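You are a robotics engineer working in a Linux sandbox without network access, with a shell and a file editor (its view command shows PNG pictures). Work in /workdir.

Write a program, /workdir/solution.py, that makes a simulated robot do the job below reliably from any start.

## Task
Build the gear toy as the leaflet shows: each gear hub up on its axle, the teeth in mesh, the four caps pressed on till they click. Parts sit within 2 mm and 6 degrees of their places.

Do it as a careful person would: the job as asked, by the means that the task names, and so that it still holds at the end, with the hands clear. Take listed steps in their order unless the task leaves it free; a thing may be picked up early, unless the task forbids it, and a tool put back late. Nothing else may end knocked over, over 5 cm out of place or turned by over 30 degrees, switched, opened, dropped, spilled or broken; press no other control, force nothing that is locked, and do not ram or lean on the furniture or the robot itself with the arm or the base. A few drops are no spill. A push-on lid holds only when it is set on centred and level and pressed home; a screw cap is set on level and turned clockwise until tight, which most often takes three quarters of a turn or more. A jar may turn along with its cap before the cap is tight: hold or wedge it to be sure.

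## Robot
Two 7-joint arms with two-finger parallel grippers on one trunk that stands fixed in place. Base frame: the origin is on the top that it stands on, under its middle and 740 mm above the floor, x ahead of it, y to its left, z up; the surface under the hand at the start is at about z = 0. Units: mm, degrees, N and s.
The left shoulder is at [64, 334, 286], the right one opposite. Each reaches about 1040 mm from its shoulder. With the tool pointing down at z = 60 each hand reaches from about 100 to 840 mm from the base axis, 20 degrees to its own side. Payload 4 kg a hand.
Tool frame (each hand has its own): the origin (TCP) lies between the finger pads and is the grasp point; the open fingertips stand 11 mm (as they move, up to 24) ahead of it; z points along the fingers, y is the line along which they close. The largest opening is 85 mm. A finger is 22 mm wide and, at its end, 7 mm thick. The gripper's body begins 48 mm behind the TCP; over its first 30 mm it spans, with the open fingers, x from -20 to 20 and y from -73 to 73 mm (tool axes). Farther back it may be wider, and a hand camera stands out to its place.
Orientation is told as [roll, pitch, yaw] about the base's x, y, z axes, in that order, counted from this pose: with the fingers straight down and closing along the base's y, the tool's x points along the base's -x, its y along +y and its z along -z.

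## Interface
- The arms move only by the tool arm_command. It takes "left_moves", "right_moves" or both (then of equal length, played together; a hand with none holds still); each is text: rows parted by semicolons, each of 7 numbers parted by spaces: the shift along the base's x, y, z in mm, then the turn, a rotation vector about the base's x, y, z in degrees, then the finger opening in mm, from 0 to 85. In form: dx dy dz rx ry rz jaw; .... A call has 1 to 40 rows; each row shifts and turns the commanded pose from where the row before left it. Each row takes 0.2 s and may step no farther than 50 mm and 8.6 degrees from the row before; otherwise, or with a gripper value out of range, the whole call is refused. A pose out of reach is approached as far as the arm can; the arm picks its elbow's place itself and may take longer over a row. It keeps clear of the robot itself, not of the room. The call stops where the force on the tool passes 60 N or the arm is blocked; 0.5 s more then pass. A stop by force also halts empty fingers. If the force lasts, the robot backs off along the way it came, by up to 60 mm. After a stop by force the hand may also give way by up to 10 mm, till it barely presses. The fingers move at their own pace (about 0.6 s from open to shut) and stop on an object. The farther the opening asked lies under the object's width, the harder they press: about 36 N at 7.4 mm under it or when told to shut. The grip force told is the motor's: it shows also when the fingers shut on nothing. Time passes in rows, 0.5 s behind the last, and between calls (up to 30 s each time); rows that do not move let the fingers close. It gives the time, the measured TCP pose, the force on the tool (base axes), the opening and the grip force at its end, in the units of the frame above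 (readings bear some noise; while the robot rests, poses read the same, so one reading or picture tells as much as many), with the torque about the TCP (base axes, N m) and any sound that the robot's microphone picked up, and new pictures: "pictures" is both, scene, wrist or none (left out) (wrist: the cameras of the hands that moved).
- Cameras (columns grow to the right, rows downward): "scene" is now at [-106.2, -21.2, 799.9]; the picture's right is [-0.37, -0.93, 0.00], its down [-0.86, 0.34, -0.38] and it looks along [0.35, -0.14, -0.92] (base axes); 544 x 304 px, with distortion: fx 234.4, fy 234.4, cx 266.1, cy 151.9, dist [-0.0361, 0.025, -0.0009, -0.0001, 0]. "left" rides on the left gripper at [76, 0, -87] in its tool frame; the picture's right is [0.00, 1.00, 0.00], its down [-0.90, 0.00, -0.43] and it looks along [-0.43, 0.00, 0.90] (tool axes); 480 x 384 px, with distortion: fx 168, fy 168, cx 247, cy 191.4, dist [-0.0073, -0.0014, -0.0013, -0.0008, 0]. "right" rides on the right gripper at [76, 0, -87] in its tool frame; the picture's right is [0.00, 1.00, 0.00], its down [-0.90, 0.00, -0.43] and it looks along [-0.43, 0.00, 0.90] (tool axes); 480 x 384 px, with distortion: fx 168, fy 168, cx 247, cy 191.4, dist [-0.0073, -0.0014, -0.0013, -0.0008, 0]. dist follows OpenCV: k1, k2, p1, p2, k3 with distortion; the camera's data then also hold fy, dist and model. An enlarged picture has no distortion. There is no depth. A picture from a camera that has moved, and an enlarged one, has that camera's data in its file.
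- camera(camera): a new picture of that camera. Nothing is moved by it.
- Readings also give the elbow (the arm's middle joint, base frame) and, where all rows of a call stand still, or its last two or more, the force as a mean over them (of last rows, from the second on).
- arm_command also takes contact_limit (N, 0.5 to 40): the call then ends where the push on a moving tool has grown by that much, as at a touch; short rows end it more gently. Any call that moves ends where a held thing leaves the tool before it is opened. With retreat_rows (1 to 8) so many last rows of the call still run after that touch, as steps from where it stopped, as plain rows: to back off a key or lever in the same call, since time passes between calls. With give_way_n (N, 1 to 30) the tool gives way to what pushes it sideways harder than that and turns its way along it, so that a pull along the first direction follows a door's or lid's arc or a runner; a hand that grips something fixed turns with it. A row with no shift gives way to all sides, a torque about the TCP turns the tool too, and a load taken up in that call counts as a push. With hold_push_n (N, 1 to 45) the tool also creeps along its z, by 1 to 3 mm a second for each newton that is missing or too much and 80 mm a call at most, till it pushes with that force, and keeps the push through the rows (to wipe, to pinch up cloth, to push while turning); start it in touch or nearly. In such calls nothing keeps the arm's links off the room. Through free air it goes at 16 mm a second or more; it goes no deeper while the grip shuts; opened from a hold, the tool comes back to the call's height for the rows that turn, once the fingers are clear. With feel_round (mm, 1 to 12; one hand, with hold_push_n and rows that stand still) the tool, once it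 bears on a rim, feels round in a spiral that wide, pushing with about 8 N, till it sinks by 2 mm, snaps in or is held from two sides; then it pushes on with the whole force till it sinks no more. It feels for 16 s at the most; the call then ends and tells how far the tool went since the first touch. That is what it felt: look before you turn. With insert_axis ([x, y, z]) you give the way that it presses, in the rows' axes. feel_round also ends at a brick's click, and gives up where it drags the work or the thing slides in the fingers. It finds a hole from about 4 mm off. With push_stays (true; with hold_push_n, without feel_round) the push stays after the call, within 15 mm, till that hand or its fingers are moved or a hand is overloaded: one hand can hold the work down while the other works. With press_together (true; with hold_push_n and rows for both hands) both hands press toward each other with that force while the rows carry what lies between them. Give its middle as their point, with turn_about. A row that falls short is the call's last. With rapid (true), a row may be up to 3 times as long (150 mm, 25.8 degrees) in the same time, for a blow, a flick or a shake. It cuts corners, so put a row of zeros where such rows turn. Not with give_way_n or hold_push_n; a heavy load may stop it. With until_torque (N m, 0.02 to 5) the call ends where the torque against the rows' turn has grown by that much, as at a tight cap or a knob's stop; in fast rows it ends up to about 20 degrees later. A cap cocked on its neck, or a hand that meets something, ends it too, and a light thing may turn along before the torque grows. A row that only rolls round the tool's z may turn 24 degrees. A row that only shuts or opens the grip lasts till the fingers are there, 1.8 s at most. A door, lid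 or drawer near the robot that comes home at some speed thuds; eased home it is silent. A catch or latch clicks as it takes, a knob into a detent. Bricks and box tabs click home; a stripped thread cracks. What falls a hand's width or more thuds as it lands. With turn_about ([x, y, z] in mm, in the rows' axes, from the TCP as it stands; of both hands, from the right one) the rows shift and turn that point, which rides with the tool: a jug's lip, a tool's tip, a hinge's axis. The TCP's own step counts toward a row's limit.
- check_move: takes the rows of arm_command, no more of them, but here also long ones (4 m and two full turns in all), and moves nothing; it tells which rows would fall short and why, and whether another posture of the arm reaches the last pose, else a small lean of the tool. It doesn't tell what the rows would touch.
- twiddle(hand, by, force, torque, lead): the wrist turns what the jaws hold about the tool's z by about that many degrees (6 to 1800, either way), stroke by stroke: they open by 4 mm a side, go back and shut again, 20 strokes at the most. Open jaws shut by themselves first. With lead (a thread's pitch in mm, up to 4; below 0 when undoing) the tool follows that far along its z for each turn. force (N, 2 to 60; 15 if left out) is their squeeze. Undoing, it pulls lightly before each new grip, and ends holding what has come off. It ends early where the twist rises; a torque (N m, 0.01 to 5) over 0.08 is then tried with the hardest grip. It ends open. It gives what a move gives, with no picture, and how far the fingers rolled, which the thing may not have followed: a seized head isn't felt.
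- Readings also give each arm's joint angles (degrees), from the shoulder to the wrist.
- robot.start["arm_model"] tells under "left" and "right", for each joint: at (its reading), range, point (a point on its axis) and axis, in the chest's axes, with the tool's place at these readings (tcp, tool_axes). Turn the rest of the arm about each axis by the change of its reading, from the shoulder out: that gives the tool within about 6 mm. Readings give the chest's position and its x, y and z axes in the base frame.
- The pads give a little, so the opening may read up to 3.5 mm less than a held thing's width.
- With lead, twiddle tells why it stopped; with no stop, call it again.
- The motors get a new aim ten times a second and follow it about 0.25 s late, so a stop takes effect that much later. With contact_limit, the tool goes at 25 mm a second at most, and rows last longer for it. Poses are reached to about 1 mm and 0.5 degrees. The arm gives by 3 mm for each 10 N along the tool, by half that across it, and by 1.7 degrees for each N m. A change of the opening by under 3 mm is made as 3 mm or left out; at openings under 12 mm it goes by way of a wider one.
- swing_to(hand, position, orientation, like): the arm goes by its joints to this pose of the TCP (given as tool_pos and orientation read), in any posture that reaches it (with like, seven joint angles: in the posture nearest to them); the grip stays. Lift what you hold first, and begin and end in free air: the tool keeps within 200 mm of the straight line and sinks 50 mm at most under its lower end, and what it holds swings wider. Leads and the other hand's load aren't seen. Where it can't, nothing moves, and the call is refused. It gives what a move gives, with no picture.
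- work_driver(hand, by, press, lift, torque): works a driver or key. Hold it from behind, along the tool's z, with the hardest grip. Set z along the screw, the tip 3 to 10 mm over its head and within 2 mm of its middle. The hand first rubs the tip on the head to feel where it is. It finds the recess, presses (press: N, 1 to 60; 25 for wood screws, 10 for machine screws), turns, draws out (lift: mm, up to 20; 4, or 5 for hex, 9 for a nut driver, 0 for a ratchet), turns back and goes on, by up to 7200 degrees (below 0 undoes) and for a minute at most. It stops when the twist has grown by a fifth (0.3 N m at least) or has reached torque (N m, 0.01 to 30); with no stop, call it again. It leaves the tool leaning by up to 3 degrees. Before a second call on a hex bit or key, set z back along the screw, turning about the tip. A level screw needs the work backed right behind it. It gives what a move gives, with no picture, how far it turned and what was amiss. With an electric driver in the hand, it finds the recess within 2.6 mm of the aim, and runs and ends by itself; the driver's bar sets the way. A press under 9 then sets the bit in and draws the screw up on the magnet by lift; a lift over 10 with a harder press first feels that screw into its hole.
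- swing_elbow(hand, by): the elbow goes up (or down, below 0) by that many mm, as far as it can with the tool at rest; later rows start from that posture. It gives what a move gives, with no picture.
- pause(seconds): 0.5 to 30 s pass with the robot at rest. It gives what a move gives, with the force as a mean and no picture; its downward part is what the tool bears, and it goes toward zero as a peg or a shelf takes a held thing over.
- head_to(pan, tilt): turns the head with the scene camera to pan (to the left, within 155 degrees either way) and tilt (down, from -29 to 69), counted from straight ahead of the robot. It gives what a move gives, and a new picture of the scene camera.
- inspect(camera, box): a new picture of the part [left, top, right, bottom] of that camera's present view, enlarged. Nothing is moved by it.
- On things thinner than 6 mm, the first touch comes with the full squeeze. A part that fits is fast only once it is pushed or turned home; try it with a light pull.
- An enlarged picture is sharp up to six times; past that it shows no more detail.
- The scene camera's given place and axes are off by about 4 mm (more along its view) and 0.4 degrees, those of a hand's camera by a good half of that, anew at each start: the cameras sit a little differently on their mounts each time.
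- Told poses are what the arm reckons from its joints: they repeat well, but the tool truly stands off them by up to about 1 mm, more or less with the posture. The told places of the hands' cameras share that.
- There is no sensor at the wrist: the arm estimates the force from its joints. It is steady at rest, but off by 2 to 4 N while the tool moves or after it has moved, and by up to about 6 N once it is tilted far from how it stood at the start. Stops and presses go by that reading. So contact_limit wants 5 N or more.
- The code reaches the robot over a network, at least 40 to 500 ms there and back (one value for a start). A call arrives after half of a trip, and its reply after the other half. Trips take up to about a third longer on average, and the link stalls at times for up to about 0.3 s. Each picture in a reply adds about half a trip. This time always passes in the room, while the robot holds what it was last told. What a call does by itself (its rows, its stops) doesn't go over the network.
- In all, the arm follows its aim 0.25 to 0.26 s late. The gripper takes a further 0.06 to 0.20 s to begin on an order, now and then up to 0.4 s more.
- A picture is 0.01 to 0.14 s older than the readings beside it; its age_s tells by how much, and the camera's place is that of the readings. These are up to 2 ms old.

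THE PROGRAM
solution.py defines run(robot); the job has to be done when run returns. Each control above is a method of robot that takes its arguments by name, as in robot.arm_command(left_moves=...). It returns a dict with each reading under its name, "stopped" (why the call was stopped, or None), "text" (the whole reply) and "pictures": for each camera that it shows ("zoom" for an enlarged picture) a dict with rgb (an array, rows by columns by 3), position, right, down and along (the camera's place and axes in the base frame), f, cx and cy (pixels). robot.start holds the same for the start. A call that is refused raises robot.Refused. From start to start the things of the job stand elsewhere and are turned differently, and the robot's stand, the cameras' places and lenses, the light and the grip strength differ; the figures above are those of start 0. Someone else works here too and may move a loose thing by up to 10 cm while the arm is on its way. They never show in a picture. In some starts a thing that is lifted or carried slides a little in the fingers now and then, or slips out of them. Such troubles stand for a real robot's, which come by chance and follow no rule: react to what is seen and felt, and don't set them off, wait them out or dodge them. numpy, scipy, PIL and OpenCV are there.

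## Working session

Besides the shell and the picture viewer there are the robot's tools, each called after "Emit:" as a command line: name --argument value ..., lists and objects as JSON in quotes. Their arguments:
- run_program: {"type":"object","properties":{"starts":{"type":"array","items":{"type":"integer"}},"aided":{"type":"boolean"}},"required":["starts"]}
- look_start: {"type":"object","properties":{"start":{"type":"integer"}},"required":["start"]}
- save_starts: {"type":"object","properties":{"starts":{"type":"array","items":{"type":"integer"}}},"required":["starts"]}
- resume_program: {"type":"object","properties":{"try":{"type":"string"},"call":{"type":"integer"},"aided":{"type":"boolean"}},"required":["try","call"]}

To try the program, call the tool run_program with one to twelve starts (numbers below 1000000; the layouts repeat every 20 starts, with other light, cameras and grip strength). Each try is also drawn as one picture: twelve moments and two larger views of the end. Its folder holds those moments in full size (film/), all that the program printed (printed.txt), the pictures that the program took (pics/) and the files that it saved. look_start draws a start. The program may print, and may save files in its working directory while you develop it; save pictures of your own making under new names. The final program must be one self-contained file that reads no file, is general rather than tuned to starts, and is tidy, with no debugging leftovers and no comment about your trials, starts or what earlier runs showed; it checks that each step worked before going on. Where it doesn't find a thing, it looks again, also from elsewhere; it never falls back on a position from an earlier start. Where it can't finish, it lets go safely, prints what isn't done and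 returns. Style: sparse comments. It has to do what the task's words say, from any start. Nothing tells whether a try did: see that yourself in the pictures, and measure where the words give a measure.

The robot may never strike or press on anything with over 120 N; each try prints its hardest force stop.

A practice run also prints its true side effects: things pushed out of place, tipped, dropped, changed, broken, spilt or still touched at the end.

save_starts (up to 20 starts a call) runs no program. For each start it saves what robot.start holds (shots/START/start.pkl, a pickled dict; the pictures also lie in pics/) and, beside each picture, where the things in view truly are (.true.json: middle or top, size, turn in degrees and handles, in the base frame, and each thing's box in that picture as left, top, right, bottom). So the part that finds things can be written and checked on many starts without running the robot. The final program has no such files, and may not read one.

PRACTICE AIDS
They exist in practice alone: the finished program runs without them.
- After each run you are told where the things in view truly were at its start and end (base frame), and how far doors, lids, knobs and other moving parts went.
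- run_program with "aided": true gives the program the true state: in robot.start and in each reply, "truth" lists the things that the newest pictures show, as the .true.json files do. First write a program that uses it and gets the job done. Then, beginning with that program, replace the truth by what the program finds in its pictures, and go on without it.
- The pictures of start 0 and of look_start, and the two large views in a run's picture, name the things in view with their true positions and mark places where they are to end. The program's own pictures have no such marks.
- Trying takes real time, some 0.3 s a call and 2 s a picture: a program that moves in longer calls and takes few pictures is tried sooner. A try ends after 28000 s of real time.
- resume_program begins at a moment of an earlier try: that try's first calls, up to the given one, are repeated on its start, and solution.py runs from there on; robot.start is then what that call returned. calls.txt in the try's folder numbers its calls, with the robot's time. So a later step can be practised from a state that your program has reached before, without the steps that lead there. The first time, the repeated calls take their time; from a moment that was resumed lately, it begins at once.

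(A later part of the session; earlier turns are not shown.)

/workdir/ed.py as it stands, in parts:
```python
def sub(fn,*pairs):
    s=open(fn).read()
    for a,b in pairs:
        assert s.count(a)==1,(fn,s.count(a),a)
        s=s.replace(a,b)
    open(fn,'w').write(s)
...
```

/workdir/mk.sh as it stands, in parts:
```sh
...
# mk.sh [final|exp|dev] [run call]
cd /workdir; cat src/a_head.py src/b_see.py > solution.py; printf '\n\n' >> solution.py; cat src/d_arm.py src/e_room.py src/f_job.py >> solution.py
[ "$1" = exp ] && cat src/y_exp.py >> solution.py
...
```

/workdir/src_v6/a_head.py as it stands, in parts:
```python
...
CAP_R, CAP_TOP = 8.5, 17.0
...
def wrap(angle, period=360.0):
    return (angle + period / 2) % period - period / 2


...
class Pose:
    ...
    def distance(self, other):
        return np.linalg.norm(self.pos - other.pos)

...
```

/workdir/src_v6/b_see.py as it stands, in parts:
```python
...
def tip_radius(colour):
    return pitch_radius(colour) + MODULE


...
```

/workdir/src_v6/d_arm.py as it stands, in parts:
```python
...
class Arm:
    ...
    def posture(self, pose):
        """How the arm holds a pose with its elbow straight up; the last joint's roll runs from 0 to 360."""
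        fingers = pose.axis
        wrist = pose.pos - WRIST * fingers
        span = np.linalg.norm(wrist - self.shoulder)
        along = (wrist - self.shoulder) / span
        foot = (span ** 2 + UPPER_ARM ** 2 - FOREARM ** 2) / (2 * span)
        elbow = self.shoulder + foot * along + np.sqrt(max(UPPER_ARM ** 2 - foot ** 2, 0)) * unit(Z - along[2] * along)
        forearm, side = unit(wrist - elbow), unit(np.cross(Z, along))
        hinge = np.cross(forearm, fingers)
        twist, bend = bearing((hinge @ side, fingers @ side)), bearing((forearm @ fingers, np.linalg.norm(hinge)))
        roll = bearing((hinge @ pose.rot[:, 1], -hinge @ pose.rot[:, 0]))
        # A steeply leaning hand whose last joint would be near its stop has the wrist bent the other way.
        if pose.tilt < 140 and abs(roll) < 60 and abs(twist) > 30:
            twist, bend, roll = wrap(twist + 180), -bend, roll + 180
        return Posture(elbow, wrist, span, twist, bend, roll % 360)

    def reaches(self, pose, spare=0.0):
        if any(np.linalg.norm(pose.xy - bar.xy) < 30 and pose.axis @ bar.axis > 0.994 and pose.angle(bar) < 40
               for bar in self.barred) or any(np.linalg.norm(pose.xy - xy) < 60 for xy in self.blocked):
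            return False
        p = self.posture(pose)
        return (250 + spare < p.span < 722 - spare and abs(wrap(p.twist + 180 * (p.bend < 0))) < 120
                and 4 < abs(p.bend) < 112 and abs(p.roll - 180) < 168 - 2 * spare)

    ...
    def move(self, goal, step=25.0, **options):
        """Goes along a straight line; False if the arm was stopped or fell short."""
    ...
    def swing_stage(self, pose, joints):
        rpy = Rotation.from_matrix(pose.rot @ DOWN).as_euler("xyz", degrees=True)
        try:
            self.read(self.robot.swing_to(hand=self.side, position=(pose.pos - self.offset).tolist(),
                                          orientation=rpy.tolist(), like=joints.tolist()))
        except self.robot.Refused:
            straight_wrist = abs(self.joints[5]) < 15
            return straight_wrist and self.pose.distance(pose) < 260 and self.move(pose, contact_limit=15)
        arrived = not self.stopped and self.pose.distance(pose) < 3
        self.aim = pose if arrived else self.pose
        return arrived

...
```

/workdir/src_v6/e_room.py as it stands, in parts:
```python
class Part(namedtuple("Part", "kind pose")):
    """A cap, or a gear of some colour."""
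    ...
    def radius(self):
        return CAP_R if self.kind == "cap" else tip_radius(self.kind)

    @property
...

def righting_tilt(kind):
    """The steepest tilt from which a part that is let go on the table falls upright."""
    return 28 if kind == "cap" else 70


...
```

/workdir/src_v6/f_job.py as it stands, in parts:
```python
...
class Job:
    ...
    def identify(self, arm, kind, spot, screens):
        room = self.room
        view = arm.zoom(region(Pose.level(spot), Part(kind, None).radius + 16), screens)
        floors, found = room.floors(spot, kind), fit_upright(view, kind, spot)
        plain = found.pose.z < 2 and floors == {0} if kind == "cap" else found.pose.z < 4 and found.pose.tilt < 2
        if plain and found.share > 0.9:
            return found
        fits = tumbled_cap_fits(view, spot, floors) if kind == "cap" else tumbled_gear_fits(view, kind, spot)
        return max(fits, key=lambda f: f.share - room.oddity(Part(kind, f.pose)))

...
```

```bash
cd /workdir && python3 - <<'E'
from ed import *
sub('src/d_arm.py',('''        # A steeply leaning hand whose last joint would be near its stop has the wrist bent the other way.
        if pose.tilt < 140 and abs(roll) < 60 and abs(twist) > 30:
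            twist, bend, roll = wrap(twist + 180), -bend, roll + 180
''',''),
('''        return (250 + spare < p.span < 722 - spare and abs(wrap(p.twist + 180 * (p.bend < 0))) < 120
                and 4 < abs(p.bend) < 112 and abs(p.roll - 180) < 168 - 2 * spare)''','''        return (250 + spare < p.span < 722 - spare and abs(p.twist) < 120 and 12 < p.bend < 112
                and abs(p.roll - 180) < 168 - 2 * spare)'''),
('''            straight_wrist = abs(self.joints[5]) < 15
            return straight_wrist and self.pose.distance(pose) < 260 and self.move(pose, contact_limit=15)
''','''            return False
'''))
sub('src/f_job.py',('Part(kind, None).radius + 16','radius_of(kind) + 16'))
sub('src/e_room.py',('''        return CAP_R if self.kind == "cap" else tip_radius(self.kind)
''','''        return radius_of(self.kind)
'''),('''def righting_tilt(kind):''','''def radius_of(kind):
    return CAP_R if kind == "cap" else tip_radius(kind)


def righting_tilt(kind):'''))
E
./mk.sh dev && (python3 cover.py > /tmp/cov.txt 2>&1 &) ; cd /workdir; timeout 550 python3 plant.py 1 30 | cut -c1-150; grep -n "NO" /tmp/cov.txt
```

```text
9 yellow 180 [ 311. -125.]: l68/202 ->t70/42@[340. -30.] r0/-9 1.7
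19 blue 180 [194. 304.]: r57/187 ->t70/53@[280.  90.] l0/-9 1.1
17 red 155 [ 380. -117.]: r32/132 ->t70/53@[ 340. -120.] r0/-8 0.7
16 yellow 180 [ 84. 104.]:xx l8/344 ->t180/8@[ 160. -120.]x l0/341 ->t180/0@[ 160. -120.]x l0/341 ->t180/0@[ 160. -120.]x l0/341 ->t180/0@[ 160. -120.
17 blue 180 [463.  26.]: l57/183 ->t70/53@[460.   0.] r0/-9 1.9
10 red 155 [ 137. -150.]: l0/348 ->t180/25@[220. -90.] l57/179 ->t70/53@[ 280. -120.] r0/-8 1.3
2 red 155 [ 197. -237.]: l0/352 ->t180/25@[ 250. -120.] l57/184 ->t70/53@[ 250. -120.] r0/-9 1.3
2 green 180 [382. 261.]: r57/185 ->t70/53@[370. 180.] l0/-9 1.5
0 blue 180 [324. 120.]: r57/180 ->t70/53@[340.  90.] l0/-9 1.6
5 cap 180.0 [263. 353.]: l32/310 ->t110/38@[370. 120.] l24/92 ->t28/38@[370.  30.] r0/-8 1.8
1 blue 180 [250. 281.]: r57/186 ->t70/53@[370. 210.] l0/-9 1.4
10 blue 180 [235. 279.]: r57/186 ->t70/53@[130.  60.] l0/-9 1.4
8 yellow 131 [ 392. -126.]: l24/111 ->t70/37@[340. -60.] r0/-9 0.9
2 red 155 [ 197. -237.]: l0/354 ->t180/25@[ 250. -120.] l57/184 ->t70/53@[ 250. -120.] r0/-8 1.5
15 green 180 [373. -52.]: r57/175 ->t70/53@[340.   0.] l0/-9 1.7
0 green 180 [212. 144.]: r57/181 ->t70/53@[250.  60.] l0/-9 1.4
9 yellow 180 [ 311. -125.]: l68/202 ->t70/42@[340. -30.] r0/-9 1.7
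17 blue 180 [463.  26.]: l57/183 ->t70/53@[460.   0.] r0/-9 1.8
11 yellow 180 [162. 141.]:x r0/342 ->t180/0@[160. 120.]x r0/341 ->t180/0@[160. 120.]x r0/341 ->t180/0@[160. 120.]x r0/341 ->t180/0@[160. 120.]x r0/341
10 cap 90.0 [462.  65.]: l24/91 ->t28/38@[370.   0.] r0/-9 1.0
1 blue 180 [250. 281.]: r57/186 ->t70/53@[370. 210.] l0/-9 1.3
15 yellow 180 [202. -26.]: r0/336 ->t180/0@[340.  30.] l68/207 ->t70/42@[310.   0.] r0/-9 4.1
9 cap 90.0 [432. 231.]: l24/83 ->t28/38@[400.  60.] l0/-9 0.9
17 green 180 [396. 183.]: r57/182 ->t70/53@[370. 150.] l0/-9 1.8
12 cap 180.0 [388.  92.]: l32/310 ->t110/38@[340.  60.] l24/83 ->t28/38@[340.  60.] l0/-9 2.6
0 cap 180.0 [289. 256.]: l32/310 ->t110/38@[370.  60.] l24/84 ->t28/38@[370.  60.] l0/-9 2.1
19 cap 139.5 [361. 429.]: l0/286 ->t110/29@[280.  90.] l24/83 ->t28/38@[280.  30.] l0/-9 1.3
4 green 180 [470. 355.]: r57/188 ->t70/53@[430. 210.] l0/-9 1.3
17 cap 90.0 [284. 131.]: l16/85 ->t28/46@[310. -90.] r0/-9 1.0
9 blue 180 [495. 345.]: r57/188 ->t70/53@[340. 180.] l0/-9 1.5
6:5 8 red:r0 yel:r16* NOROUTE blu:r0 gre:r0 cap:l16* cap:r0 cap:l0* cap:l24* 3.1
```

Emit:
run_program --starts '[60,61,62,63,64,65,66,67,68,69]'

```text
start 60: the program ran to its end; ended at 471 s after 331 calls; force stops 0; side effects: none; picture: runs/029_start60/film.png
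truly, at the start (base frame, mm): gear board middle [294.0, -111.0, 26.0], turned -87.0 degrees; red gear middle [419.0, -17.0, 17.0], turned -172.0 degrees; yellow gear middle [261.0, -468.0, 10.0], turned 150.0 degrees; blue gear middle [324.0, 120.0, 10.0], turned -165.0 degrees; green gear middle [212.0, 144.0, 10.0], turned -110.0 degrees; axle cap middle [289.0, 256.0, 9.0], turned -174.0 degrees; axle cap middle [423.0, -90.0, 9.0], turned -97.0 degrees; leaflet middle [579.0, -100.0, 133.0], turned -90.0 degrees
truly, at the end (base frame, mm): gear board middle [293.0, -110.0, 26.0], turned -88.0 degrees; red gear middle [285.0, -50.0, 39.0], turned -88.0 degrees; yellow gear middle [314.0, -94.0, 32.0], turned -112.0 degrees; blue gear middle [289.0, -135.0, 32.0], turned -54.0 degrees; green gear middle [317.0, -179.0, 32.0], turned -51.0 degrees; axle cap middle [317.0, -179.0, 52.0], turned 141.0 degrees; axle cap middle [285.0, -50.0, 52.0], turned -35.0 degrees; axle cap middle [288.0, -135.0, 52.0], turned 56.0 degrees; axle cap middle [315.0, -94.0, 52.0], turned -67.0 degrees; lantern rib middle [360.0, 523.0, 75.0], turned -90.0 degrees; lantern rib middle [315.0, 523.0, 75.0], turned -90.0 degrees; lantern rib middle [270.0, 523.0, 75.0], turned -90.0 degrees; leaflet middle [579.0, 700.0, 133.0], turned -90.0 degrees; lantern base middle [285.0, 700.0, 78.0], turned -90.0 degrees; top plate middle [325.0, 385.0, 24.0], turned -86.0 degrees
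The toy is built.
calls 331 time 471.2 cpu 13

start 61: the program ran to its end; ended at 489 s after 331 calls; force stops 0; side effects: none; picture: runs/029_start61/film.png
truly, at the start (base frame, mm): gear board middle [291.0, 27.0, 26.0], turned -103.0 degrees; red gear middle [381.0, -167.0, 17.0], turned 22.0 degrees; yellow gear middle [152.0, -163.0, 10.0], turned 114.0 degrees; blue gear middle [250.0, 281.0, 10.0], turned -66.0 degrees; green gear middle [484.0, 184.0, 10.0], turned 74.0 degrees; axle cap middle [422.0, 142.0, 9.0], turned 1.0 degrees; axle cap middle [241.0, 185.0, 9.0], turned 128.0 degrees; axle cap middle [484.0, 39.0, 9.0], turned -177.0 degrees; axle cap middle [300.0, -188.0, 9.0], turned 88.0 degrees; leaflet middle [629.0, 50.0, 133.0], turned -90.0 degrees; top plate middle [375.0, 535.0, 24.0], turned -86.0 degrees
truly, at the end (base frame, mm): gear board middle [291.0, 29.0, 26.0], turned -103.0 degrees; red gear middle [299.0, 89.0, 39.0], turned -103.0 degrees; yellow gear middle [316.0, 39.0, 32.0], turned -74.0 degrees; blue gear middle [280.0, 7.0, 32.0], turned -69.0 degrees; green gear middle [295.0, -44.0, 32.0], turned -157.0 degrees; axle cap middle [316.0, 39.0, 52.0], turned 2.0 degrees; axle cap middle [299.0, 89.0, 52.0], turned 131.0 degrees; axle cap middle [295.0, -44.0, 52.0], turned 155.0 degrees; axle cap middle [280.0, 7.0, 52.0], turned 75.0 degrees; lantern rib middle [410.0, 673.0, 75.0], turned -90.0 degrees; lantern rib middle [365.0, 673.0, 75.0], turned -90.0 degrees; lantern rib middle [320.0, 673.0, 75.0], turned -90.0 degrees; top plate middle [375.0, 535.0, 24.0], turned -86.0 degrees; white base middle [311.0, -825.0, 18.0], turned -92.0 degrees; leaflet middle [629.0, 850.0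, 133.0], turned -90.0 degrees; white base middle [219.0, -825.0, 18.0], turned -88.0 degrees
Setback: the red part is not in the fingers
The toy is built.
calls 331 time 489.1 cpu 15

start 62: the program ran to its end; ended at 534 s after 308 calls; force stops 0; side effects: none; picture: runs/029_start62/film.png
truly, at the start (base frame, mm): gear board middle [280.0, 51.0, 26.0], turned -177.0 degrees; red gear middle [197.0, -237.0, 17.0], turned -108.0 degrees; yellow gear middle [308.0, -208.0, 10.0], turned -49.0 degrees; blue gear middle [251.0, 251.0, 10.0], turned -15.0 degrees; green gear middle [382.0, 261.0, 10.0], turned 53.0 degrees; axle cap middle [481.0, 305.0, 9.0], turned 165.0 degrees; axle cap middle [383.0, 406.0, 9.0], turned 140.0 degrees; axle cap middle [393.0, -300.0, 9.0], turned -7.0 degrees; axle cap middle [307.0, -73.0, 9.0], turned 43.0 degrees; leaflet middle [550.0, -37.0, 133.0], turned -90.0 degrees; top plate middle [325.0, 535.0, 24.0], turned -86.0 degrees; lantern rib middle [360.0, 673.0, 75.0], turned -90.0 degrees; lantern rib middle [315.0, 673.0, 75.0], turned -90.0 degrees; lantern rib middle [270.0, 673.0, 75.0], turned -90.0 degrees
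truly, at the end (base frame, mm): gear board middle [280.0, 51.0, 26.0], turned -177.0 degrees; red gear middle [340.0, 60.0, 39.0], turned -177.0 degrees; yellow gear middle [297.0, 30.0, 32.0], turned 48.0 degrees; blue gear middle [256.0, 55.0, 32.0], turned -126.0 degrees; green gear middle [211.0, 26.0, 32.0], turned 86.0 degrees; axle cap middle [297.0, 29.0, 52.0], turned -177.0 degrees; axle cap middle [256.0, 55.0, 52.0], turned 64.0 degrees; axle cap middle [340.0, 60.0, 52.0], turned 107.0 degrees; lantern rib middle [360.0, 673.0, 75.0], turned -90.0 degrees; lantern rib middle [315.0, 673.0, 75.0], turned -90.0 degrees; lantern rib middle [270.0, 673.0, 75.0], turned -90.0 degrees; top plate middle [325.0, 535.0, 24.0], turned -86.0 degrees; leaflet middle [579.0, 850.0, 133.0], turned -90.0 degrees; white base middle [261.0, -825.0, 18.0], turned -92.0 degrees; lantern base middle [285.0, 850.0, 78.0], turned -90.0 degrees
The toy is built.
calls 308 time 534.0 cpu 12

start 63: the program ran to its end; ended at 541 s after 322 calls; force stops 0; side effects: none; picture: runs/029_start63/film.png
truly, at the start (base frame, mm): gear board middle [215.0, -42.0, 26.0], turned 124.0 degrees; red gear middle [381.0, -197.0, 17.0], turned 177.0 degrees; yellow gear middle [258.0, -231.0, 10.0], turned 43.0 degrees; blue gear middle [402.0, 95.0, 10.0], turned 124.0 degrees; green gear middle [275.0, 218.0, 10.0], turned -123.0 degrees; axle cap middle [144.0, 130.0, 9.0], turned -167.0 degrees; axle cap middle [174.0, 172.0, 9.0], turned 0.0 degrees; axle cap middle [412.0, -10.0, 9.0], turned -68.0 degrees; axle cap middle [461.0, -263.0, 9.0], turned 134.0 degrees; leaflet middle [573.0, 23.0, 133.0], turned -90.0 degrees
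truly, at the end (base frame, mm): gear board middle [215.0, -41.0, 26.0], turned 124.0 degrees; red gear middle [254.0, -88.0, 39.0], turned 123.0 degrees; yellow gear middle [206.0, -66.0, 32.0], turned 98.0 degrees; blue gear middle [207.0, -18.0, 32.0], turned 85.0 degrees; green gear middle [159.0, 5.0, 32.0], turned 133.0 degrees; axle cap middle [206.0, -67.0, 52.0], turned 77.0 degrees; axle cap middle [207.0, -18.0, 52.0], turned -20.0 degrees; axle cap middle [254.0, -88.0, 52.0], turned 11.0 degrees; axle cap middle [159.0, 5.0, 52.0], turned -166.0 degrees; lantern rib middle [360.0, 623.0, 75.0], turned -90.0 degrees; lantern rib middle [315.0, 623.0, 75.0], turned -90.0 degrees; lantern rib middle [270.0, 623.0, 75.0], turned -90.0 degrees; top plate middle [325.0, 485.0, 24.0], turned -86.0 degrees; leaflet middle [579.0, 800.0, 133.0], turned -90.0 degrees
The toy is built.
calls 322 time 540.4 cpu 12

start 64: the program ran to its end; ended at 474 s after 297 calls; force stops 0; side effects: none; picture: runs/029_start64/film.png
truly, at the start (base frame, mm): gear board middle [330.0, 67.0, 26.0], turned 179.0 degrees; red gear middle [415.0, -122.0, 17.0], turned -25.0 degrees; yellow gear middle [214.0, -329.0, 10.0], turned -66.0 degrees; blue gear middle [261.0, 220.0, 10.0], turned 69.0 degrees; green gear middle [470.0, 355.0, 10.0], turned 3.0 degrees; axle cap middle [488.0, -46.0, 9.0], turned 29.0 degrees; axle cap middle [338.0, 211.0, 9.0], turned 21.0 degrees; axle cap middle [422.0, -228.0, 9.0], turned -101.0 degrees; axle cap middle [356.0, -286.0, 9.0], turned 73.0 degrees; leaflet middle [620.0, 43.0, 133.0], turned -89.0 degrees; top plate middle [375.0, 535.0, 24.0], turned -86.0 degrees
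truly, at the end (base frame, mm): gear board middle [330.0, 67.0, 26.0], turned 179.0 degrees; red gear middle [391.0, 72.0, 39.0], turned 179.0 degrees; yellow gear middle [345.0, 44.0, 32.0], turned 42.0 degrees; blue gear middle [306.0, 73.0, 32.0], turned -13.0 degrees; green gear middle [260.0, 47.0, 32.0], turned 34.0 degrees; axle cap middle [345.0, 44.0, 52.0], turned -21.0 degrees; axle cap middle [391.0, 72.0, 52.0], turned 32.0 degrees; axle cap middle [306.0, 73.0, 52.0], turned -27.0 degrees; axle cap middle [260.0, 47.0, 52.0], turned 121.0 degrees; lantern rib middle [410.0, 673.0, 75.0], turned -90.0 degrees; lantern rib middle [365.0, 673.0, 75.0], turned -90.0 degrees; lantern rib middle [320.0, 673.0, 75.0], turned -90.0 degrees; top plate middle [375.0, 535.0, 24.0], turned -86.0 degrees; white base middle [311.0, -825.0, 18.0], turned -92.0 degrees; lantern base middle [335.0, 850.0, 78.0], turned -90.0 degrees; leaflet middle [629.0, 850.0, 133.0], turned -90.0 degrees
The toy is built.
calls 297 time 474.2 cpu 12

start 65: the program ran to its end; ended at 705 s after 399 calls; force stops 0; side effects: none; picture: runs/029_start65/film.png
truly, at the start (base frame, mm): gear board middle [220.0, 140.0, 26.0], turned 179.0 degrees; red gear middle [423.0, -306.0, 17.0], turned -53.0 degrees; yellow gear middle [14.0, -136.0, 10.0], turned -47.0 degrees; blue gear middle [223.0, -3.0, 10.0], turned 65.0 degrees; green gear middle [325.0, -26.0, 10.0], turned 175.0 degrees; axle cap middle [263.0, 353.0, 9.0], turned -6.0 degrees; axle cap middle [250.0, 269.0, 9.0], turned -180.0 degrees; axle cap middle [285.0, -172.0, 9.0], turned -131.0 degrees; axle cap middle [139.0, -317.0, 9.0], turned 2.0 degrees; leaflet middle [529.0, 40.0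, 133.0], turned -91.0 degrees; top plate middle [275.0, 485.0, 24.0], turned -86.0 degrees; lantern rib middle [310.0, 623.0, 75.0], turned -90.0 degrees; lantern rib middle [265.0, 623.0, 75.0], turned -90.0 degrees
truly, at the end (base frame, mm): gear board middle [220.0, 139.0, 26.0], turned 179.0 degrees; red gear middle [281.0, 144.0, 39.0], turned 179.0 degrees; yellow gear middle [236.0, 117.0, 32.0], turned -94.0 degrees; blue gear middle [197.0, 145.0, 32.0], turned -15.0 degrees; green gear middle [150.0, 120.0, 32.0], turned 171.0 degrees; axle cap middle [236.0, 117.0, 52.0], turned -28.0 degrees; axle cap middle [281.0, 144.0, 52.0], turned -76.0 degrees; axle cap middle [197.0, 145.0, 52.0], turned -83.0 degrees; axle cap middle [150.0, 120.0, 52.0], turned 33.0 degrees; lantern rib middle [310.0, 623.0, 75.0], turned -90.0 degrees; lantern rib middle [265.0, 623.0, 75.0], turned -90.0 degrees; lantern rib middle [220.0, 623.0, 75.0], turned -90.0 degrees; leaflet middle [529.0, 800.0, 133.0], turned -90.0 degrees; top plate middle [275.0, 485.0, 24.0], turned -86.0 degrees; lantern base middle [235.0, 800.0, 78.0], turned -90.0 degrees
Setback: the yellow part is not in the fingers
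The toy is built.
calls 399 time 704.6 cpu 21

start 66: the program ran to its end; ended at 502 s after 312 calls; force stops 0; side effects: none; picture: runs/029_start66/film.png
truly, at the start (base frame, mm): gear board middle [249.0, -30.0, 26.0], turned -8.0 degrees; red gear middle [453.0, -59.0, 17.0], turned 149.0 degrees; yellow gear middle [477.0, -163.0, 10.0], turned 131.0 degrees; blue gear middle [551.0, 276.0, 10.0], turned 102.0 degrees; green gear middle [431.0, 125.0, 10.0], turned -148.0 degrees; axle cap middle [453.0, 231.0, 9.0], turned -54.0 degrees; axle cap middle [386.0, 307.0, 9.0], turned 40.0 degrees; axle cap middle [295.0, -361.0, 9.0], turned 51.0 degrees; axle cap middle [322.0, -274.0, 9.0], turned -36.0 degrees; leaflet middle [629.0, -50.0, 133.0], turned -90.0 degrees; top plate middle [375.0, 435.0, 24.0], turned -86.0 degrees
truly, at the end (base frame, mm): gear board middle [249.0, -29.0, 26.0], turned -8.0 degrees; red gear middle [188.0, -27.0, 39.0], turned -7.0 degrees; yellow gear middle [236.0, -5.0, 32.0], turned -60.0 degrees; blue gear middle [272.0, -38.0, 32.0], turned -87.0 degrees; green gear middle [321.0, -17.0, 32.0], turned 96.0 degrees; axle cap middle [236.0, -5.0, 52.0], turned -151.0 degrees; axle cap middle [321.0, -17.0, 52.0], turned -15.0 degrees; axle cap middle [272.0, -38.0, 52.0], turned 93.0 degrees; axle cap middle [188.0, -27.0, 52.0], turned 14.0 degrees; lantern rib middle [410.0, 573.0, 75.0], turned -90.0 degrees; lantern rib middle [365.0, 573.0, 75.0], turned -90.0 degrees; lantern rib middle [320.0, 573.0, 75.0], turned -90.0 degrees; top plate middle [375.0, 435.0, 24.0], turned -86.0 degrees; leaflet middle [629.0, 750.0, 133.0], turned -90.0 degrees; lantern base middle [335.0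, 750.0, 78.0], turned -90.0 degrees
The toy is built.
calls 312 time 502.0 cpu 13

start 67: the program ran to its end; ended at 492 s after 314 calls; force stops 0; side effects: none; picture: runs/029_start67/film.png
truly, at the start (base frame, mm): gear board middle [366.0, 103.0, 26.0], turned -91.0 degrees; red gear middle [229.0, -46.0, 17.0], turned 178.0 degrees; yellow gear middle [492.0, -161.0, 10.0], turned -145.0 degrees; blue gear middle [235.0, 173.0, 10.0], turned 94.0 degrees; green gear middle [336.0, 309.0, 10.0], turned -170.0 degrees; axle cap middle [384.0, 443.0, 9.0], turned 85.0 degrees; axle cap middle [229.0, 294.0, 9.0], turned -78.0 degrees; axle cap middle [488.0, 156.0, 9.0], turned 114.0 degrees; axle cap middle [330.0, -205.0, 9.0], turned -91.0 degrees; leaflet middle [629.0, 100.0, 133.0], turned -90.0 degrees; top plate middle [375.0, 585.0, 24.0], turned -86.0 degrees; lantern rib middle [410.0, 723.0, 75.0], turned -90.0 degrees
truly, at the end (base frame, mm): gear board middle [366.0, 104.0, 26.0], turned -91.0 degrees; red gear middle [360.0, 165.0, 39.0], turned -91.0 degrees; yellow gear middle [388.0, 119.0, 32.0], turned -33.0 degrees; blue gear middle [360.0, 81.0, 32.0], turned 94.0 degrees; green gear middle [385.0, 34.0, 32.0], turned -123.0 degrees; axle cap middle [385.0, 34.0, 52.0], turned 28.0 degrees; axle cap middle [388.0, 119.0, 52.0], turned -50.0 degrees; axle cap middle [361.0, 165.0, 52.0], turned 68.0 degrees; axle cap middle [359.0, 80.0, 52.0], turned -61.0 degrees; lantern rib middle [410.0, 723.0, 75.0], turned -90.0 degrees; lantern rib middle [365.0, 723.0, 75.0], turned -90.0 degrees; lantern rib middle [320.0, 723.0, 75.0], turned -90.0 degrees; top plate middle [375.0, 585.0, 24.0], turned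 -86.0 degrees; white base middle [311.0, -775.0, 18.0], turned -92.0 degrees; white base middle [219.0, -775.0, 18.0], turned -88.0 degrees
Setback: the yellow part is not in the fingers
The toy is built.
calls 314 time 491.7 cpu 25

start 68: the program ran to its end; ended at 584 s after 383 calls; force stops 0; side effects: none; picture: runs/029_start68/film.png
truly, at the start (base frame, mm): gear board middle [179.0, 75.0, 26.0], turned -65.0 degrees; red gear middle [394.0, 9.0, 17.0], turned 123.0 degrees; yellow gear middle [392.0, -126.0, 10.0], turned 163.0 degrees; blue gear middle [266.0, 288.0, 10.0], turned 19.0 degrees; green gear middle [372.0, 144.0, 10.0], turned -118.0 degrees; axle cap middle [116.0, 264.0, 9.0], turned -70.0 degrees; axle cap middle [385.0, 269.0, 9.0], turned 55.0 degrees; axle cap middle [365.0, -380.0, 9.0], turned -34.0 degrees; axle cap middle [245.0, -262.0, 9.0], turned -114.0 degrees; leaflet middle [579.0, -4.0, 133.0], turned -90.0 degrees; top plate middle [325.0, 485.0, 24.0], turned -86.0 degrees; lantern rib middle [360.0, 623.0, 75.0], turned -90.0 degrees; lantern rib middle [315.0, 623.0, 75.0], turned -90.0 degrees; lantern rib middle [270.0, 623.0, 75.0], turned -90.0 degrees
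truly, at the end (base frame, mm): gear board middle [179.0, 76.0, 26.0], turned -66.0 degrees; red gear middle [149.0, 129.0, 39.0], turned -66.0 degrees; yellow gear middle [193.0, 99.0, 32.0], turned 49.0 degrees; blue gear middle [183.0, 52.0, 32.0], turned 42.0 degrees; green gear middle [226.0, 20.0, 32.0], turned 85.0 degrees; axle cap middle [149.0, 129.0, 52.0], turned -8.0 degrees; axle cap middle [193.0, 99.0, 52.0], turned 20.0 degrees; axle cap middle [226.0, 21.0, 52.0], turned 35.0 degrees; axle cap middle [183.0, 52.0, 52.0], turned -120.0 degrees; lantern rib middle [360.0, 623.0, 75.0], turned -90.0 degrees; lantern rib middle [315.0, 623.0, 75.0], turned -90.0 degrees; lantern rib middle [270.0, 623.0, 75.0], turned -90.0 degrees; top plate middle [325.0, 485.0, 24.0], turned -86.0 degrees; leaflet middle [579.0, 800.0, 133.0], turned -90.0 degrees; lantern base middle [285.0, 800.0, 78.0], turned -90.0 degrees
Setback: the yellow part is not in the fingers
Setback: the green part is not in the fingers
The toy is built.
calls 383 time 584.2 cpu 18

start 69: the program ran to its end; ended at 433 s after 301 calls; force stops 0; side effects: none; picture: runs/029_start69/film.png
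truly, at the start (base frame, mm): gear board middle [201.0, 61.0, 26.0], turned 32.0 degrees; red gear middle [442.0, -173.0, 17.0], turned -116.0 degrees; yellow gear middle [311.0, -125.0, 10.0], turned -117.0 degrees; blue gear middle [495.0, 345.0, 10.0], turned 104.0 degrees; green gear middle [465.0, 59.0, 10.0], turned -84.0 degrees; axle cap middle [432.0, 231.0, 9.0], turned -171.0 degrees; axle cap middle [392.0, 126.0, 9.0], turned -15.0 degrees; axle cap middle [350.0, -213.0, 9.0], turned -100.0 degrees; leaflet middle [631.0, 65.0, 133.0], turned -91.0 degrees
truly, at the end (base frame, mm): gear board middle [200.0, 61.0, 26.0], turned 32.0 degrees; red gear middle [152.0, 24.0, 39.0], turned 32.0 degrees; yellow gear middle [175.0, 71.0, 32.0], turned -78.0 degrees; blue gear middle [224.0, 69.0, 32.0], turned -48.0 degrees; green gear middle [249.0, 115.0, 32.0], turned -157.0 degrees; axle cap middle [224.0, 69.0, 52.0], turned 145.0 degrees; axle cap middle [175.0, 72.0, 52.0], turned -41.0 degrees; axle cap middle [249.0, 116.0, 52.0], turned -49.0 degrees; axle cap middle [152.0, 24.0, 52.0], turned 174.0 degrees; lantern rib middle [410.0, 673.0, 75.0], turned -90.0 degrees; lantern rib middle [365.0, 673.0, 75.0], turned -90.0 degrees; lantern rib middle [320.0, 673.0, 75.0], turned -90.0 degrees; top plate middle [375.0, 535.0, 24.0], turned -86.0 degrees; white base middle [311.0, -825.0, 18.0], turned -92.0 degrees; leaflet middle [629.0, 850.0, 133.0], turned -90.0 degrees; lantern base middle [335.0, 850.0, 78.0], turned -90.0 degrees
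The toy is built.
calls 301 time 432.5 cpu 12
```

```bash
cd /workdir && python3 summ.py runs/029_start6[1578] | cut -c1-330
```

```text
== runs/029_start61
S
 #42 red: id1.00 c SLIP ! the red part is not in the fingers => z21.2 y27 0.01 S
 #73 red: id1.00 c R(1.00 0.24 -0.09 31.78) 24.9 R(1.00 z47.0 y-103) 0.4 => z22.5 y-103 1.00
 #102 yel: id0.98 c L(1.00 -0.71 -0.04 32.65) 25.6 L(0.99 z47.8 y-171) -0.5 => z23.0 y-101 1.00
 #137 blu: id1.00 c R(0.99 -0.01 -0.08 31.44) 25.6 R(0.99 z47.5 y-12) 0.2 => z22.7 y-106 0.98
 #172 gre: id0.95 c L(0.98 0.09 -0.11 31.95) 25.0 L(0.98 z47.3 y135) 0.1 => z22.7 y-112 0.99 cap 49.65 0.15
 #208 cap: id0.98 c R(1.00 -0.02 -0.01 26.10) 3.5 SNAP -0.4 => z22.6 y-103 1.00 cap 43.38 1.00
 #239 cap: id0.98 c L(0.97 0.15 -0.05 26.26) 3.4 SNAP -0.3 => z23.7 y-101 0.93 cap 43.69 0.97
 #270 cap: id1.00 c L(0.97 0.70 -0.03 26.23) 3.3 SNAP 0.2 => z23.4 y-106 0.90 cap 44.42 1.00
 #297 cap: id0.98 c L(1.00 0.53 -0.07 26.03) 3.9 SNAP -0.0 => z22.9 y-112 0.96 cap 44.27 1.00
 CRANK => z22.4 y-103 0.97
== runs/029_start65
S
 #42 red: id1.00 c R(1.00 -0.17 0.29 32.07) 25.0 R(1.00 z47.3 y179) 0.2 => z22.3 y179 1.00
 #73 yel: ! the right arm found no way id1.00 c DOWN R(1.00 4.98 0.25 33.90) SLIP ! the yellow part is not in the fingers => z26.1 y-169 0.07 S
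 #108 yel: id1.00 c R(0.99 -0.47 0.33 31.81) 25.2 R(0.99 z47.1 y-11) 0.3 => z22.8 y-178 1.00
 #139 blu: id1.00 c R(0.99 -0.17 0.29 31.84) 25.2 R(0.99 z47.8 y-72) 0.2 => z23.1 y174 0.99
 #170 gre: id1.00 c R(0.98 0.14 0.31 31.43) 25.6 R(0.98 z47.5 y-9) 0.2 => z22.6 y171 1.00 cap 44.15 0.25
 #201 cap: id1.00 c R(0.97 0.28 0.31 25.28) 4.4 SNAP -0.3 => z22.7 y179 1.00 cap 43.80 1.00
 #228 cap: id1.00 c DOWN L(1.00 3.72 0.22 28.07) id1.00 c L(0.97 -0.32 0.19 28.13) 3.5 SNAP -0.7 => z23.0 y-178 0.91 cap 43.65 1.00
 #280 cap: id1.00 c DOWN L(0.97 0.11 0.21 26.21) id1.00 c R(1.00 0.40 0.32 26.10) 4.3 SNAP -1.6 => z23.0 y174 0.97 cap 43.81 1.00
 #333 cap: id1.00 c DOWN L(1.00 5.17 0.25 27.68) id1.00 c R(1.00 0.10 0.31 24.27) 3.3 -0.6 SNAP -1.5 => z22.6 y171 0.95 cap 43.62 0.98
 CRANK => z22.7 y178 1.00
== runs/029_start67
S
 #40 red: id0.96 c R(0.92 -0.50 0.00 32.49) 25.4 R(0.91 z47.6 y-91) 0.2 => z22.6 y-91 0.95
 #69 yel: id0.95 c SLIP ! the yellow part is not in the fingers => z29.6 y-103 0.08 S
 #98 yel: id0.95 c R(1.00 -0.67 0.12 32.07) 24.3 R(0.99 z46.3 y51) 0.1 => z22.5 y-88 1.00
 #129 blu: id0.89 c R(0.89 -0.11 0.02 31.95) 25.4 R(0.88 z47.6 y0) 0.3 => z22.9 y-95 0.89
 #160 gre: id0.89 c R(0.97 -0.39 0.09 31.90) 24.8 R(0.96 z46.9 y58) 0.2 => z22.7 y-100 0.96 cap 45.11 0.18
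 #191 cap: id1.00 c L(0.89 0.05 0.07 26.05) 3.5 SNAP 0.0 => z22.9 y-91 1.00 cap 44.16 1.00
 #221 cap: id1.00 c R(0.91 0.07 0.13 26.14) 2.9 SNAP -0.3 => z23.3 y-89 0.91 cap 43.97 0.97
 #251 cap: id1.00 c R(0.94 0.28 0.13 26.47) 3.6 SNAP -0.4 => z23.3 y-95 0.87 cap 44.46 1.00
 #278 cap: id1.00 c L(0.94 -0.21 0.07 26.11) 4.1 SNAP -0.2 => z22.9 y-100 0.97 cap 43.76 1.00
 CRANK => z22.9 y-91 1.00
== runs/029_start68
S
 #38 red: id1.00 c R(1.00 -0.33 -0.20 31.57) 25.4 R(1.00 z47.3 y-65) 0.3 => z22.8 y-65 1.00
 #68 yel: id1.00 c SLIP ! the yellow part is not in the fingers => z23.4 y-65 0.07 S
 #98 yel: id1.00 c L(0.99 -0.26 -0.15 31.98) 24.4 L(0.99 z46.7 y-146) 0.2 => z22.5 y-61 1.00
 #129 blu: id1.00 c R(0.99 0.08 -0.24 31.70) 25.1 R(0.99 z47.3 y25) 1.0 => z23.2 y-71 0.97
 #164 gre: id1.00 c SLIP ! the green part is not in the fingers => z23.8 y-79 0.09 S
 #199 gre: id1.00 c L(0.99 -1.08 -0.20 31.75) 24.8 L(0.99 z46.8 y176) 0.1 => z22.8 y-72 1.00 cap 44.17 0.32
 #234 cap: id1.00 c DOWN L(0.97 8.17 -0.17 27.72) id0.98 c R(1.00 -0.11 -0.13 25.89) 3.5 SNAP 0.2 => z22.7 y-65 1.00 cap 43.84 1.00
 #286 cap: id1.00 c L(0.91 -0.49 -0.18 26.24) 3.7 SNAP -0.6 => z22.9 y-62 0.93 cap 43.75 0.95
 #317 cap: id1.00 c L(1.00 0.07 -0.14 25.73) 3.5 SNAP 0.2 => z22.8 y-71 0.97 cap 43.55 1.00
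 #344 cap: id1.00 c R(0.97 -0.25 -0.13 25.09) 3.9 SNAP 0.1 => z23.0 y-73 0.97 cap 43.82 1.00
 CRANK => z22.8 y-66 1.00
```

View /workdir/runs/029_start68/film.png

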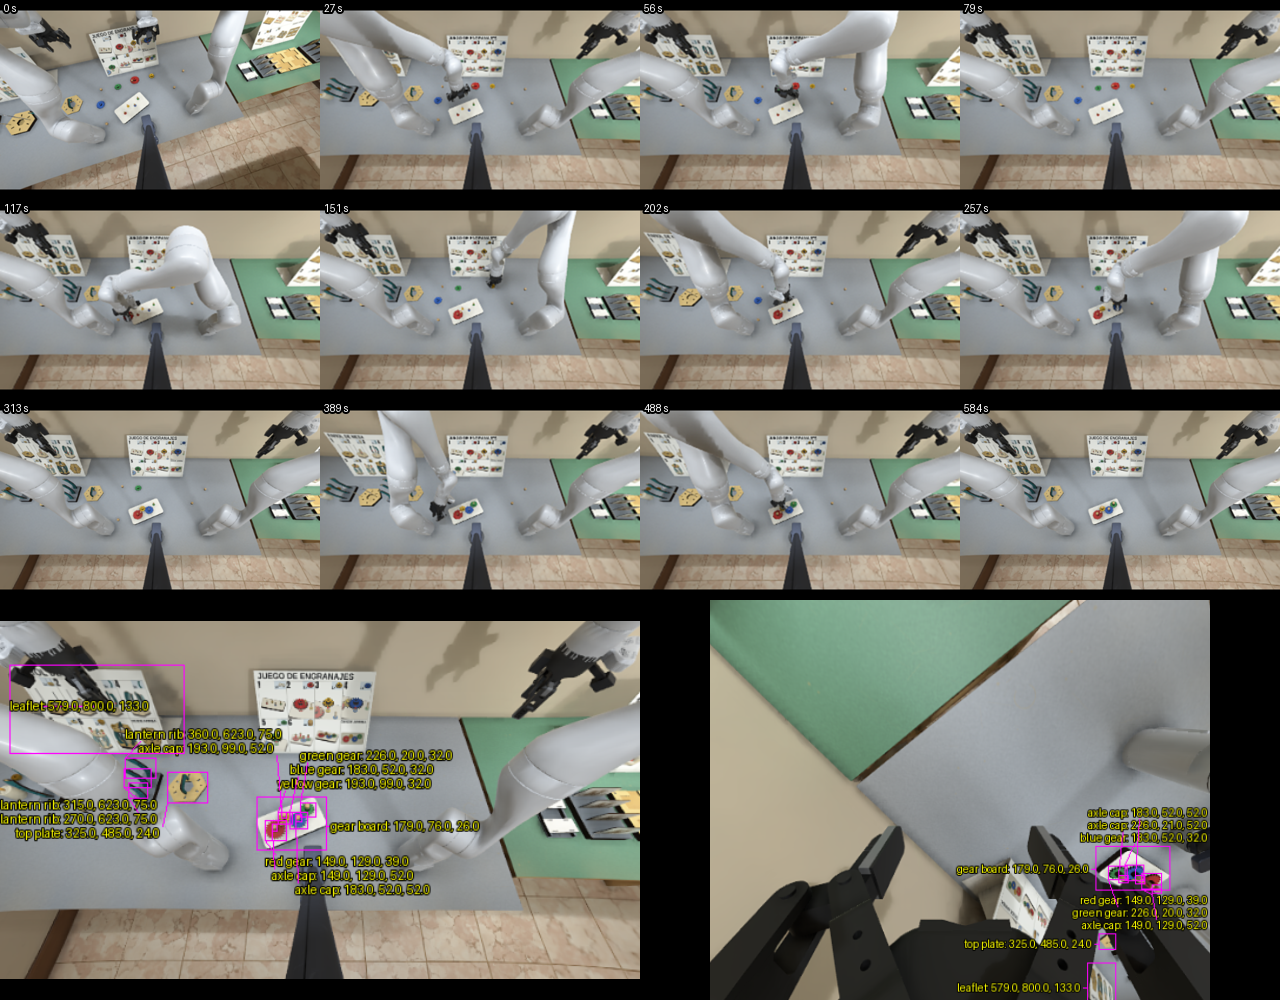

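```bash
cd /workdir && awk '/#73 > fit_part/,/#108 > fit_part/' runs/029_start65/trace.txt | cut -c1-220 | head -50
```

```text
 #73 > fit_part yellow yellow
  #73 > pick yellow yellow
   #73 > travel right [7.02 -132.92 124.10 y146.2 r16.0]
    ! the right arm found no way
   #73 > travel right [13.80 -132.25 124.10 y45.0 r16.0] 
   #77 > spot right yellow[10.68 -135.37 0.54 y8.3 r[0.04 0.04]]
    #78 > identify right yellow [  13.59 -135.33    8.  ] (arr,arr,arr,arr,arr,arr,arr,arr) = Fit([12.55 -136.51 1.15 y8.3 r[ 0.07 -0.09]] 1.00 n161)
   < spot = yellow[12.55 -136.51 1.15 y8.3 r[ 0.07 -0.09]]
   #79 > close_on right yellow[12.55 -136.51 1.15 y8.3 r[ 0.07 -0.09]] [3.12 3.12 34.10 y45.0 r16.0]
    #81 > measure right yellow[12.55 -136.51 1.15 y8.3 r[ 0.07 -0.09]] () = Fit([12.37 -136.81 0.99 y8.2 r[ 0.06 -0.09]] 1.00 n149)
    #84 > measure right yellow[12.37 -136.81 0.99 y8.2 r[ 0.06 -0.09]] (view) = Fit([12.21 -136.80 0.78 y8.2 r[ 0.08 -0.1 ]] 1.00 n141)
   < close_on = True
  < pick = Grasp(54 right [3.12 3.12 34.10 y45.0 r16.0] False) yellow[5.01 -0.00 33.71 y38.1 r16.0]
  #87 > set_down right yellow
   #87 > free_spot right yellow () = ([220.00 -90.00 0.00 y8.2 r[0. 0.]],yellow[220.00 -90.00 0.00 y8.2 r[0. 0.]])
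   #87 > travel right [223.16 -86.81 101.78 y45.2 r16.0] 
   #89 > look_at_load right = True Fit([220.05 -90.31 67.82 y8.1 r[0.15 0.1 ]] 1.00 n106) yellow[4.98 0.25 33.90 y38.2 r16.1]
   #91 t196.8 arm_command STOP stopped in row 1 (right hand): the held thing left the tool; the commanded pose is now the measured one
   ! the yellow part is not in the fingers
  ! the yellow part is not in the fingers
 #91 > survey
  #92 > travel right [403.88 -571.01 340.00 y-125.0 r0.0]
   posture off [ 8.45 -0.18  8.4   0.15  0.1  -0.07 -0.18] [  5.45  -1.02   0.   101.45  -0.    79.57 -89.72]
  #96 > scene_leaflet = [430.00 36.00 0.00 y-1.5 r[0. 0.]]
  #97 > scene_board = [217.94 139.70 0.72 y179.0 r[ 0.02 -0.04]]
  #102 > take_stock (view,view,view,view)  yellow[218.70 -102.14 0.38 y4.1 r[0.   0.02]] green[322.28 -27.04 0.64 y-4.8 r[ 0.02 -0.04]] blue[219.79 -3.38 0.83 y8.2 r[ 0.   -0.01]] cap[249.01 269.27 -0.36 y0.0 r[ 0.   -0.
  #102 > face_board
   #102 > travel right [233.47 197.65 125.72 y75.0 r0.0] 
   #106 > look_at_board right = Fit([218.41 139.74 0.13 y178.9 r[-0.01 -0.04]] 1.00 n289)
  < face_board = right
  #107 > inspect_axle right yellow
   #107 > look_at_gear right yellow [218.41 139.74 0.00 y178.9 r[0. 0.]] (2,2,4,1,1,9) = Fit([234.62 115.03 26.08 y-169.3 r[0.47 0.24]] 0.07 n130)
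  < inspect_axle  STATE 000
  #108 > search 
 #108 > fit_part yellow yellow
```

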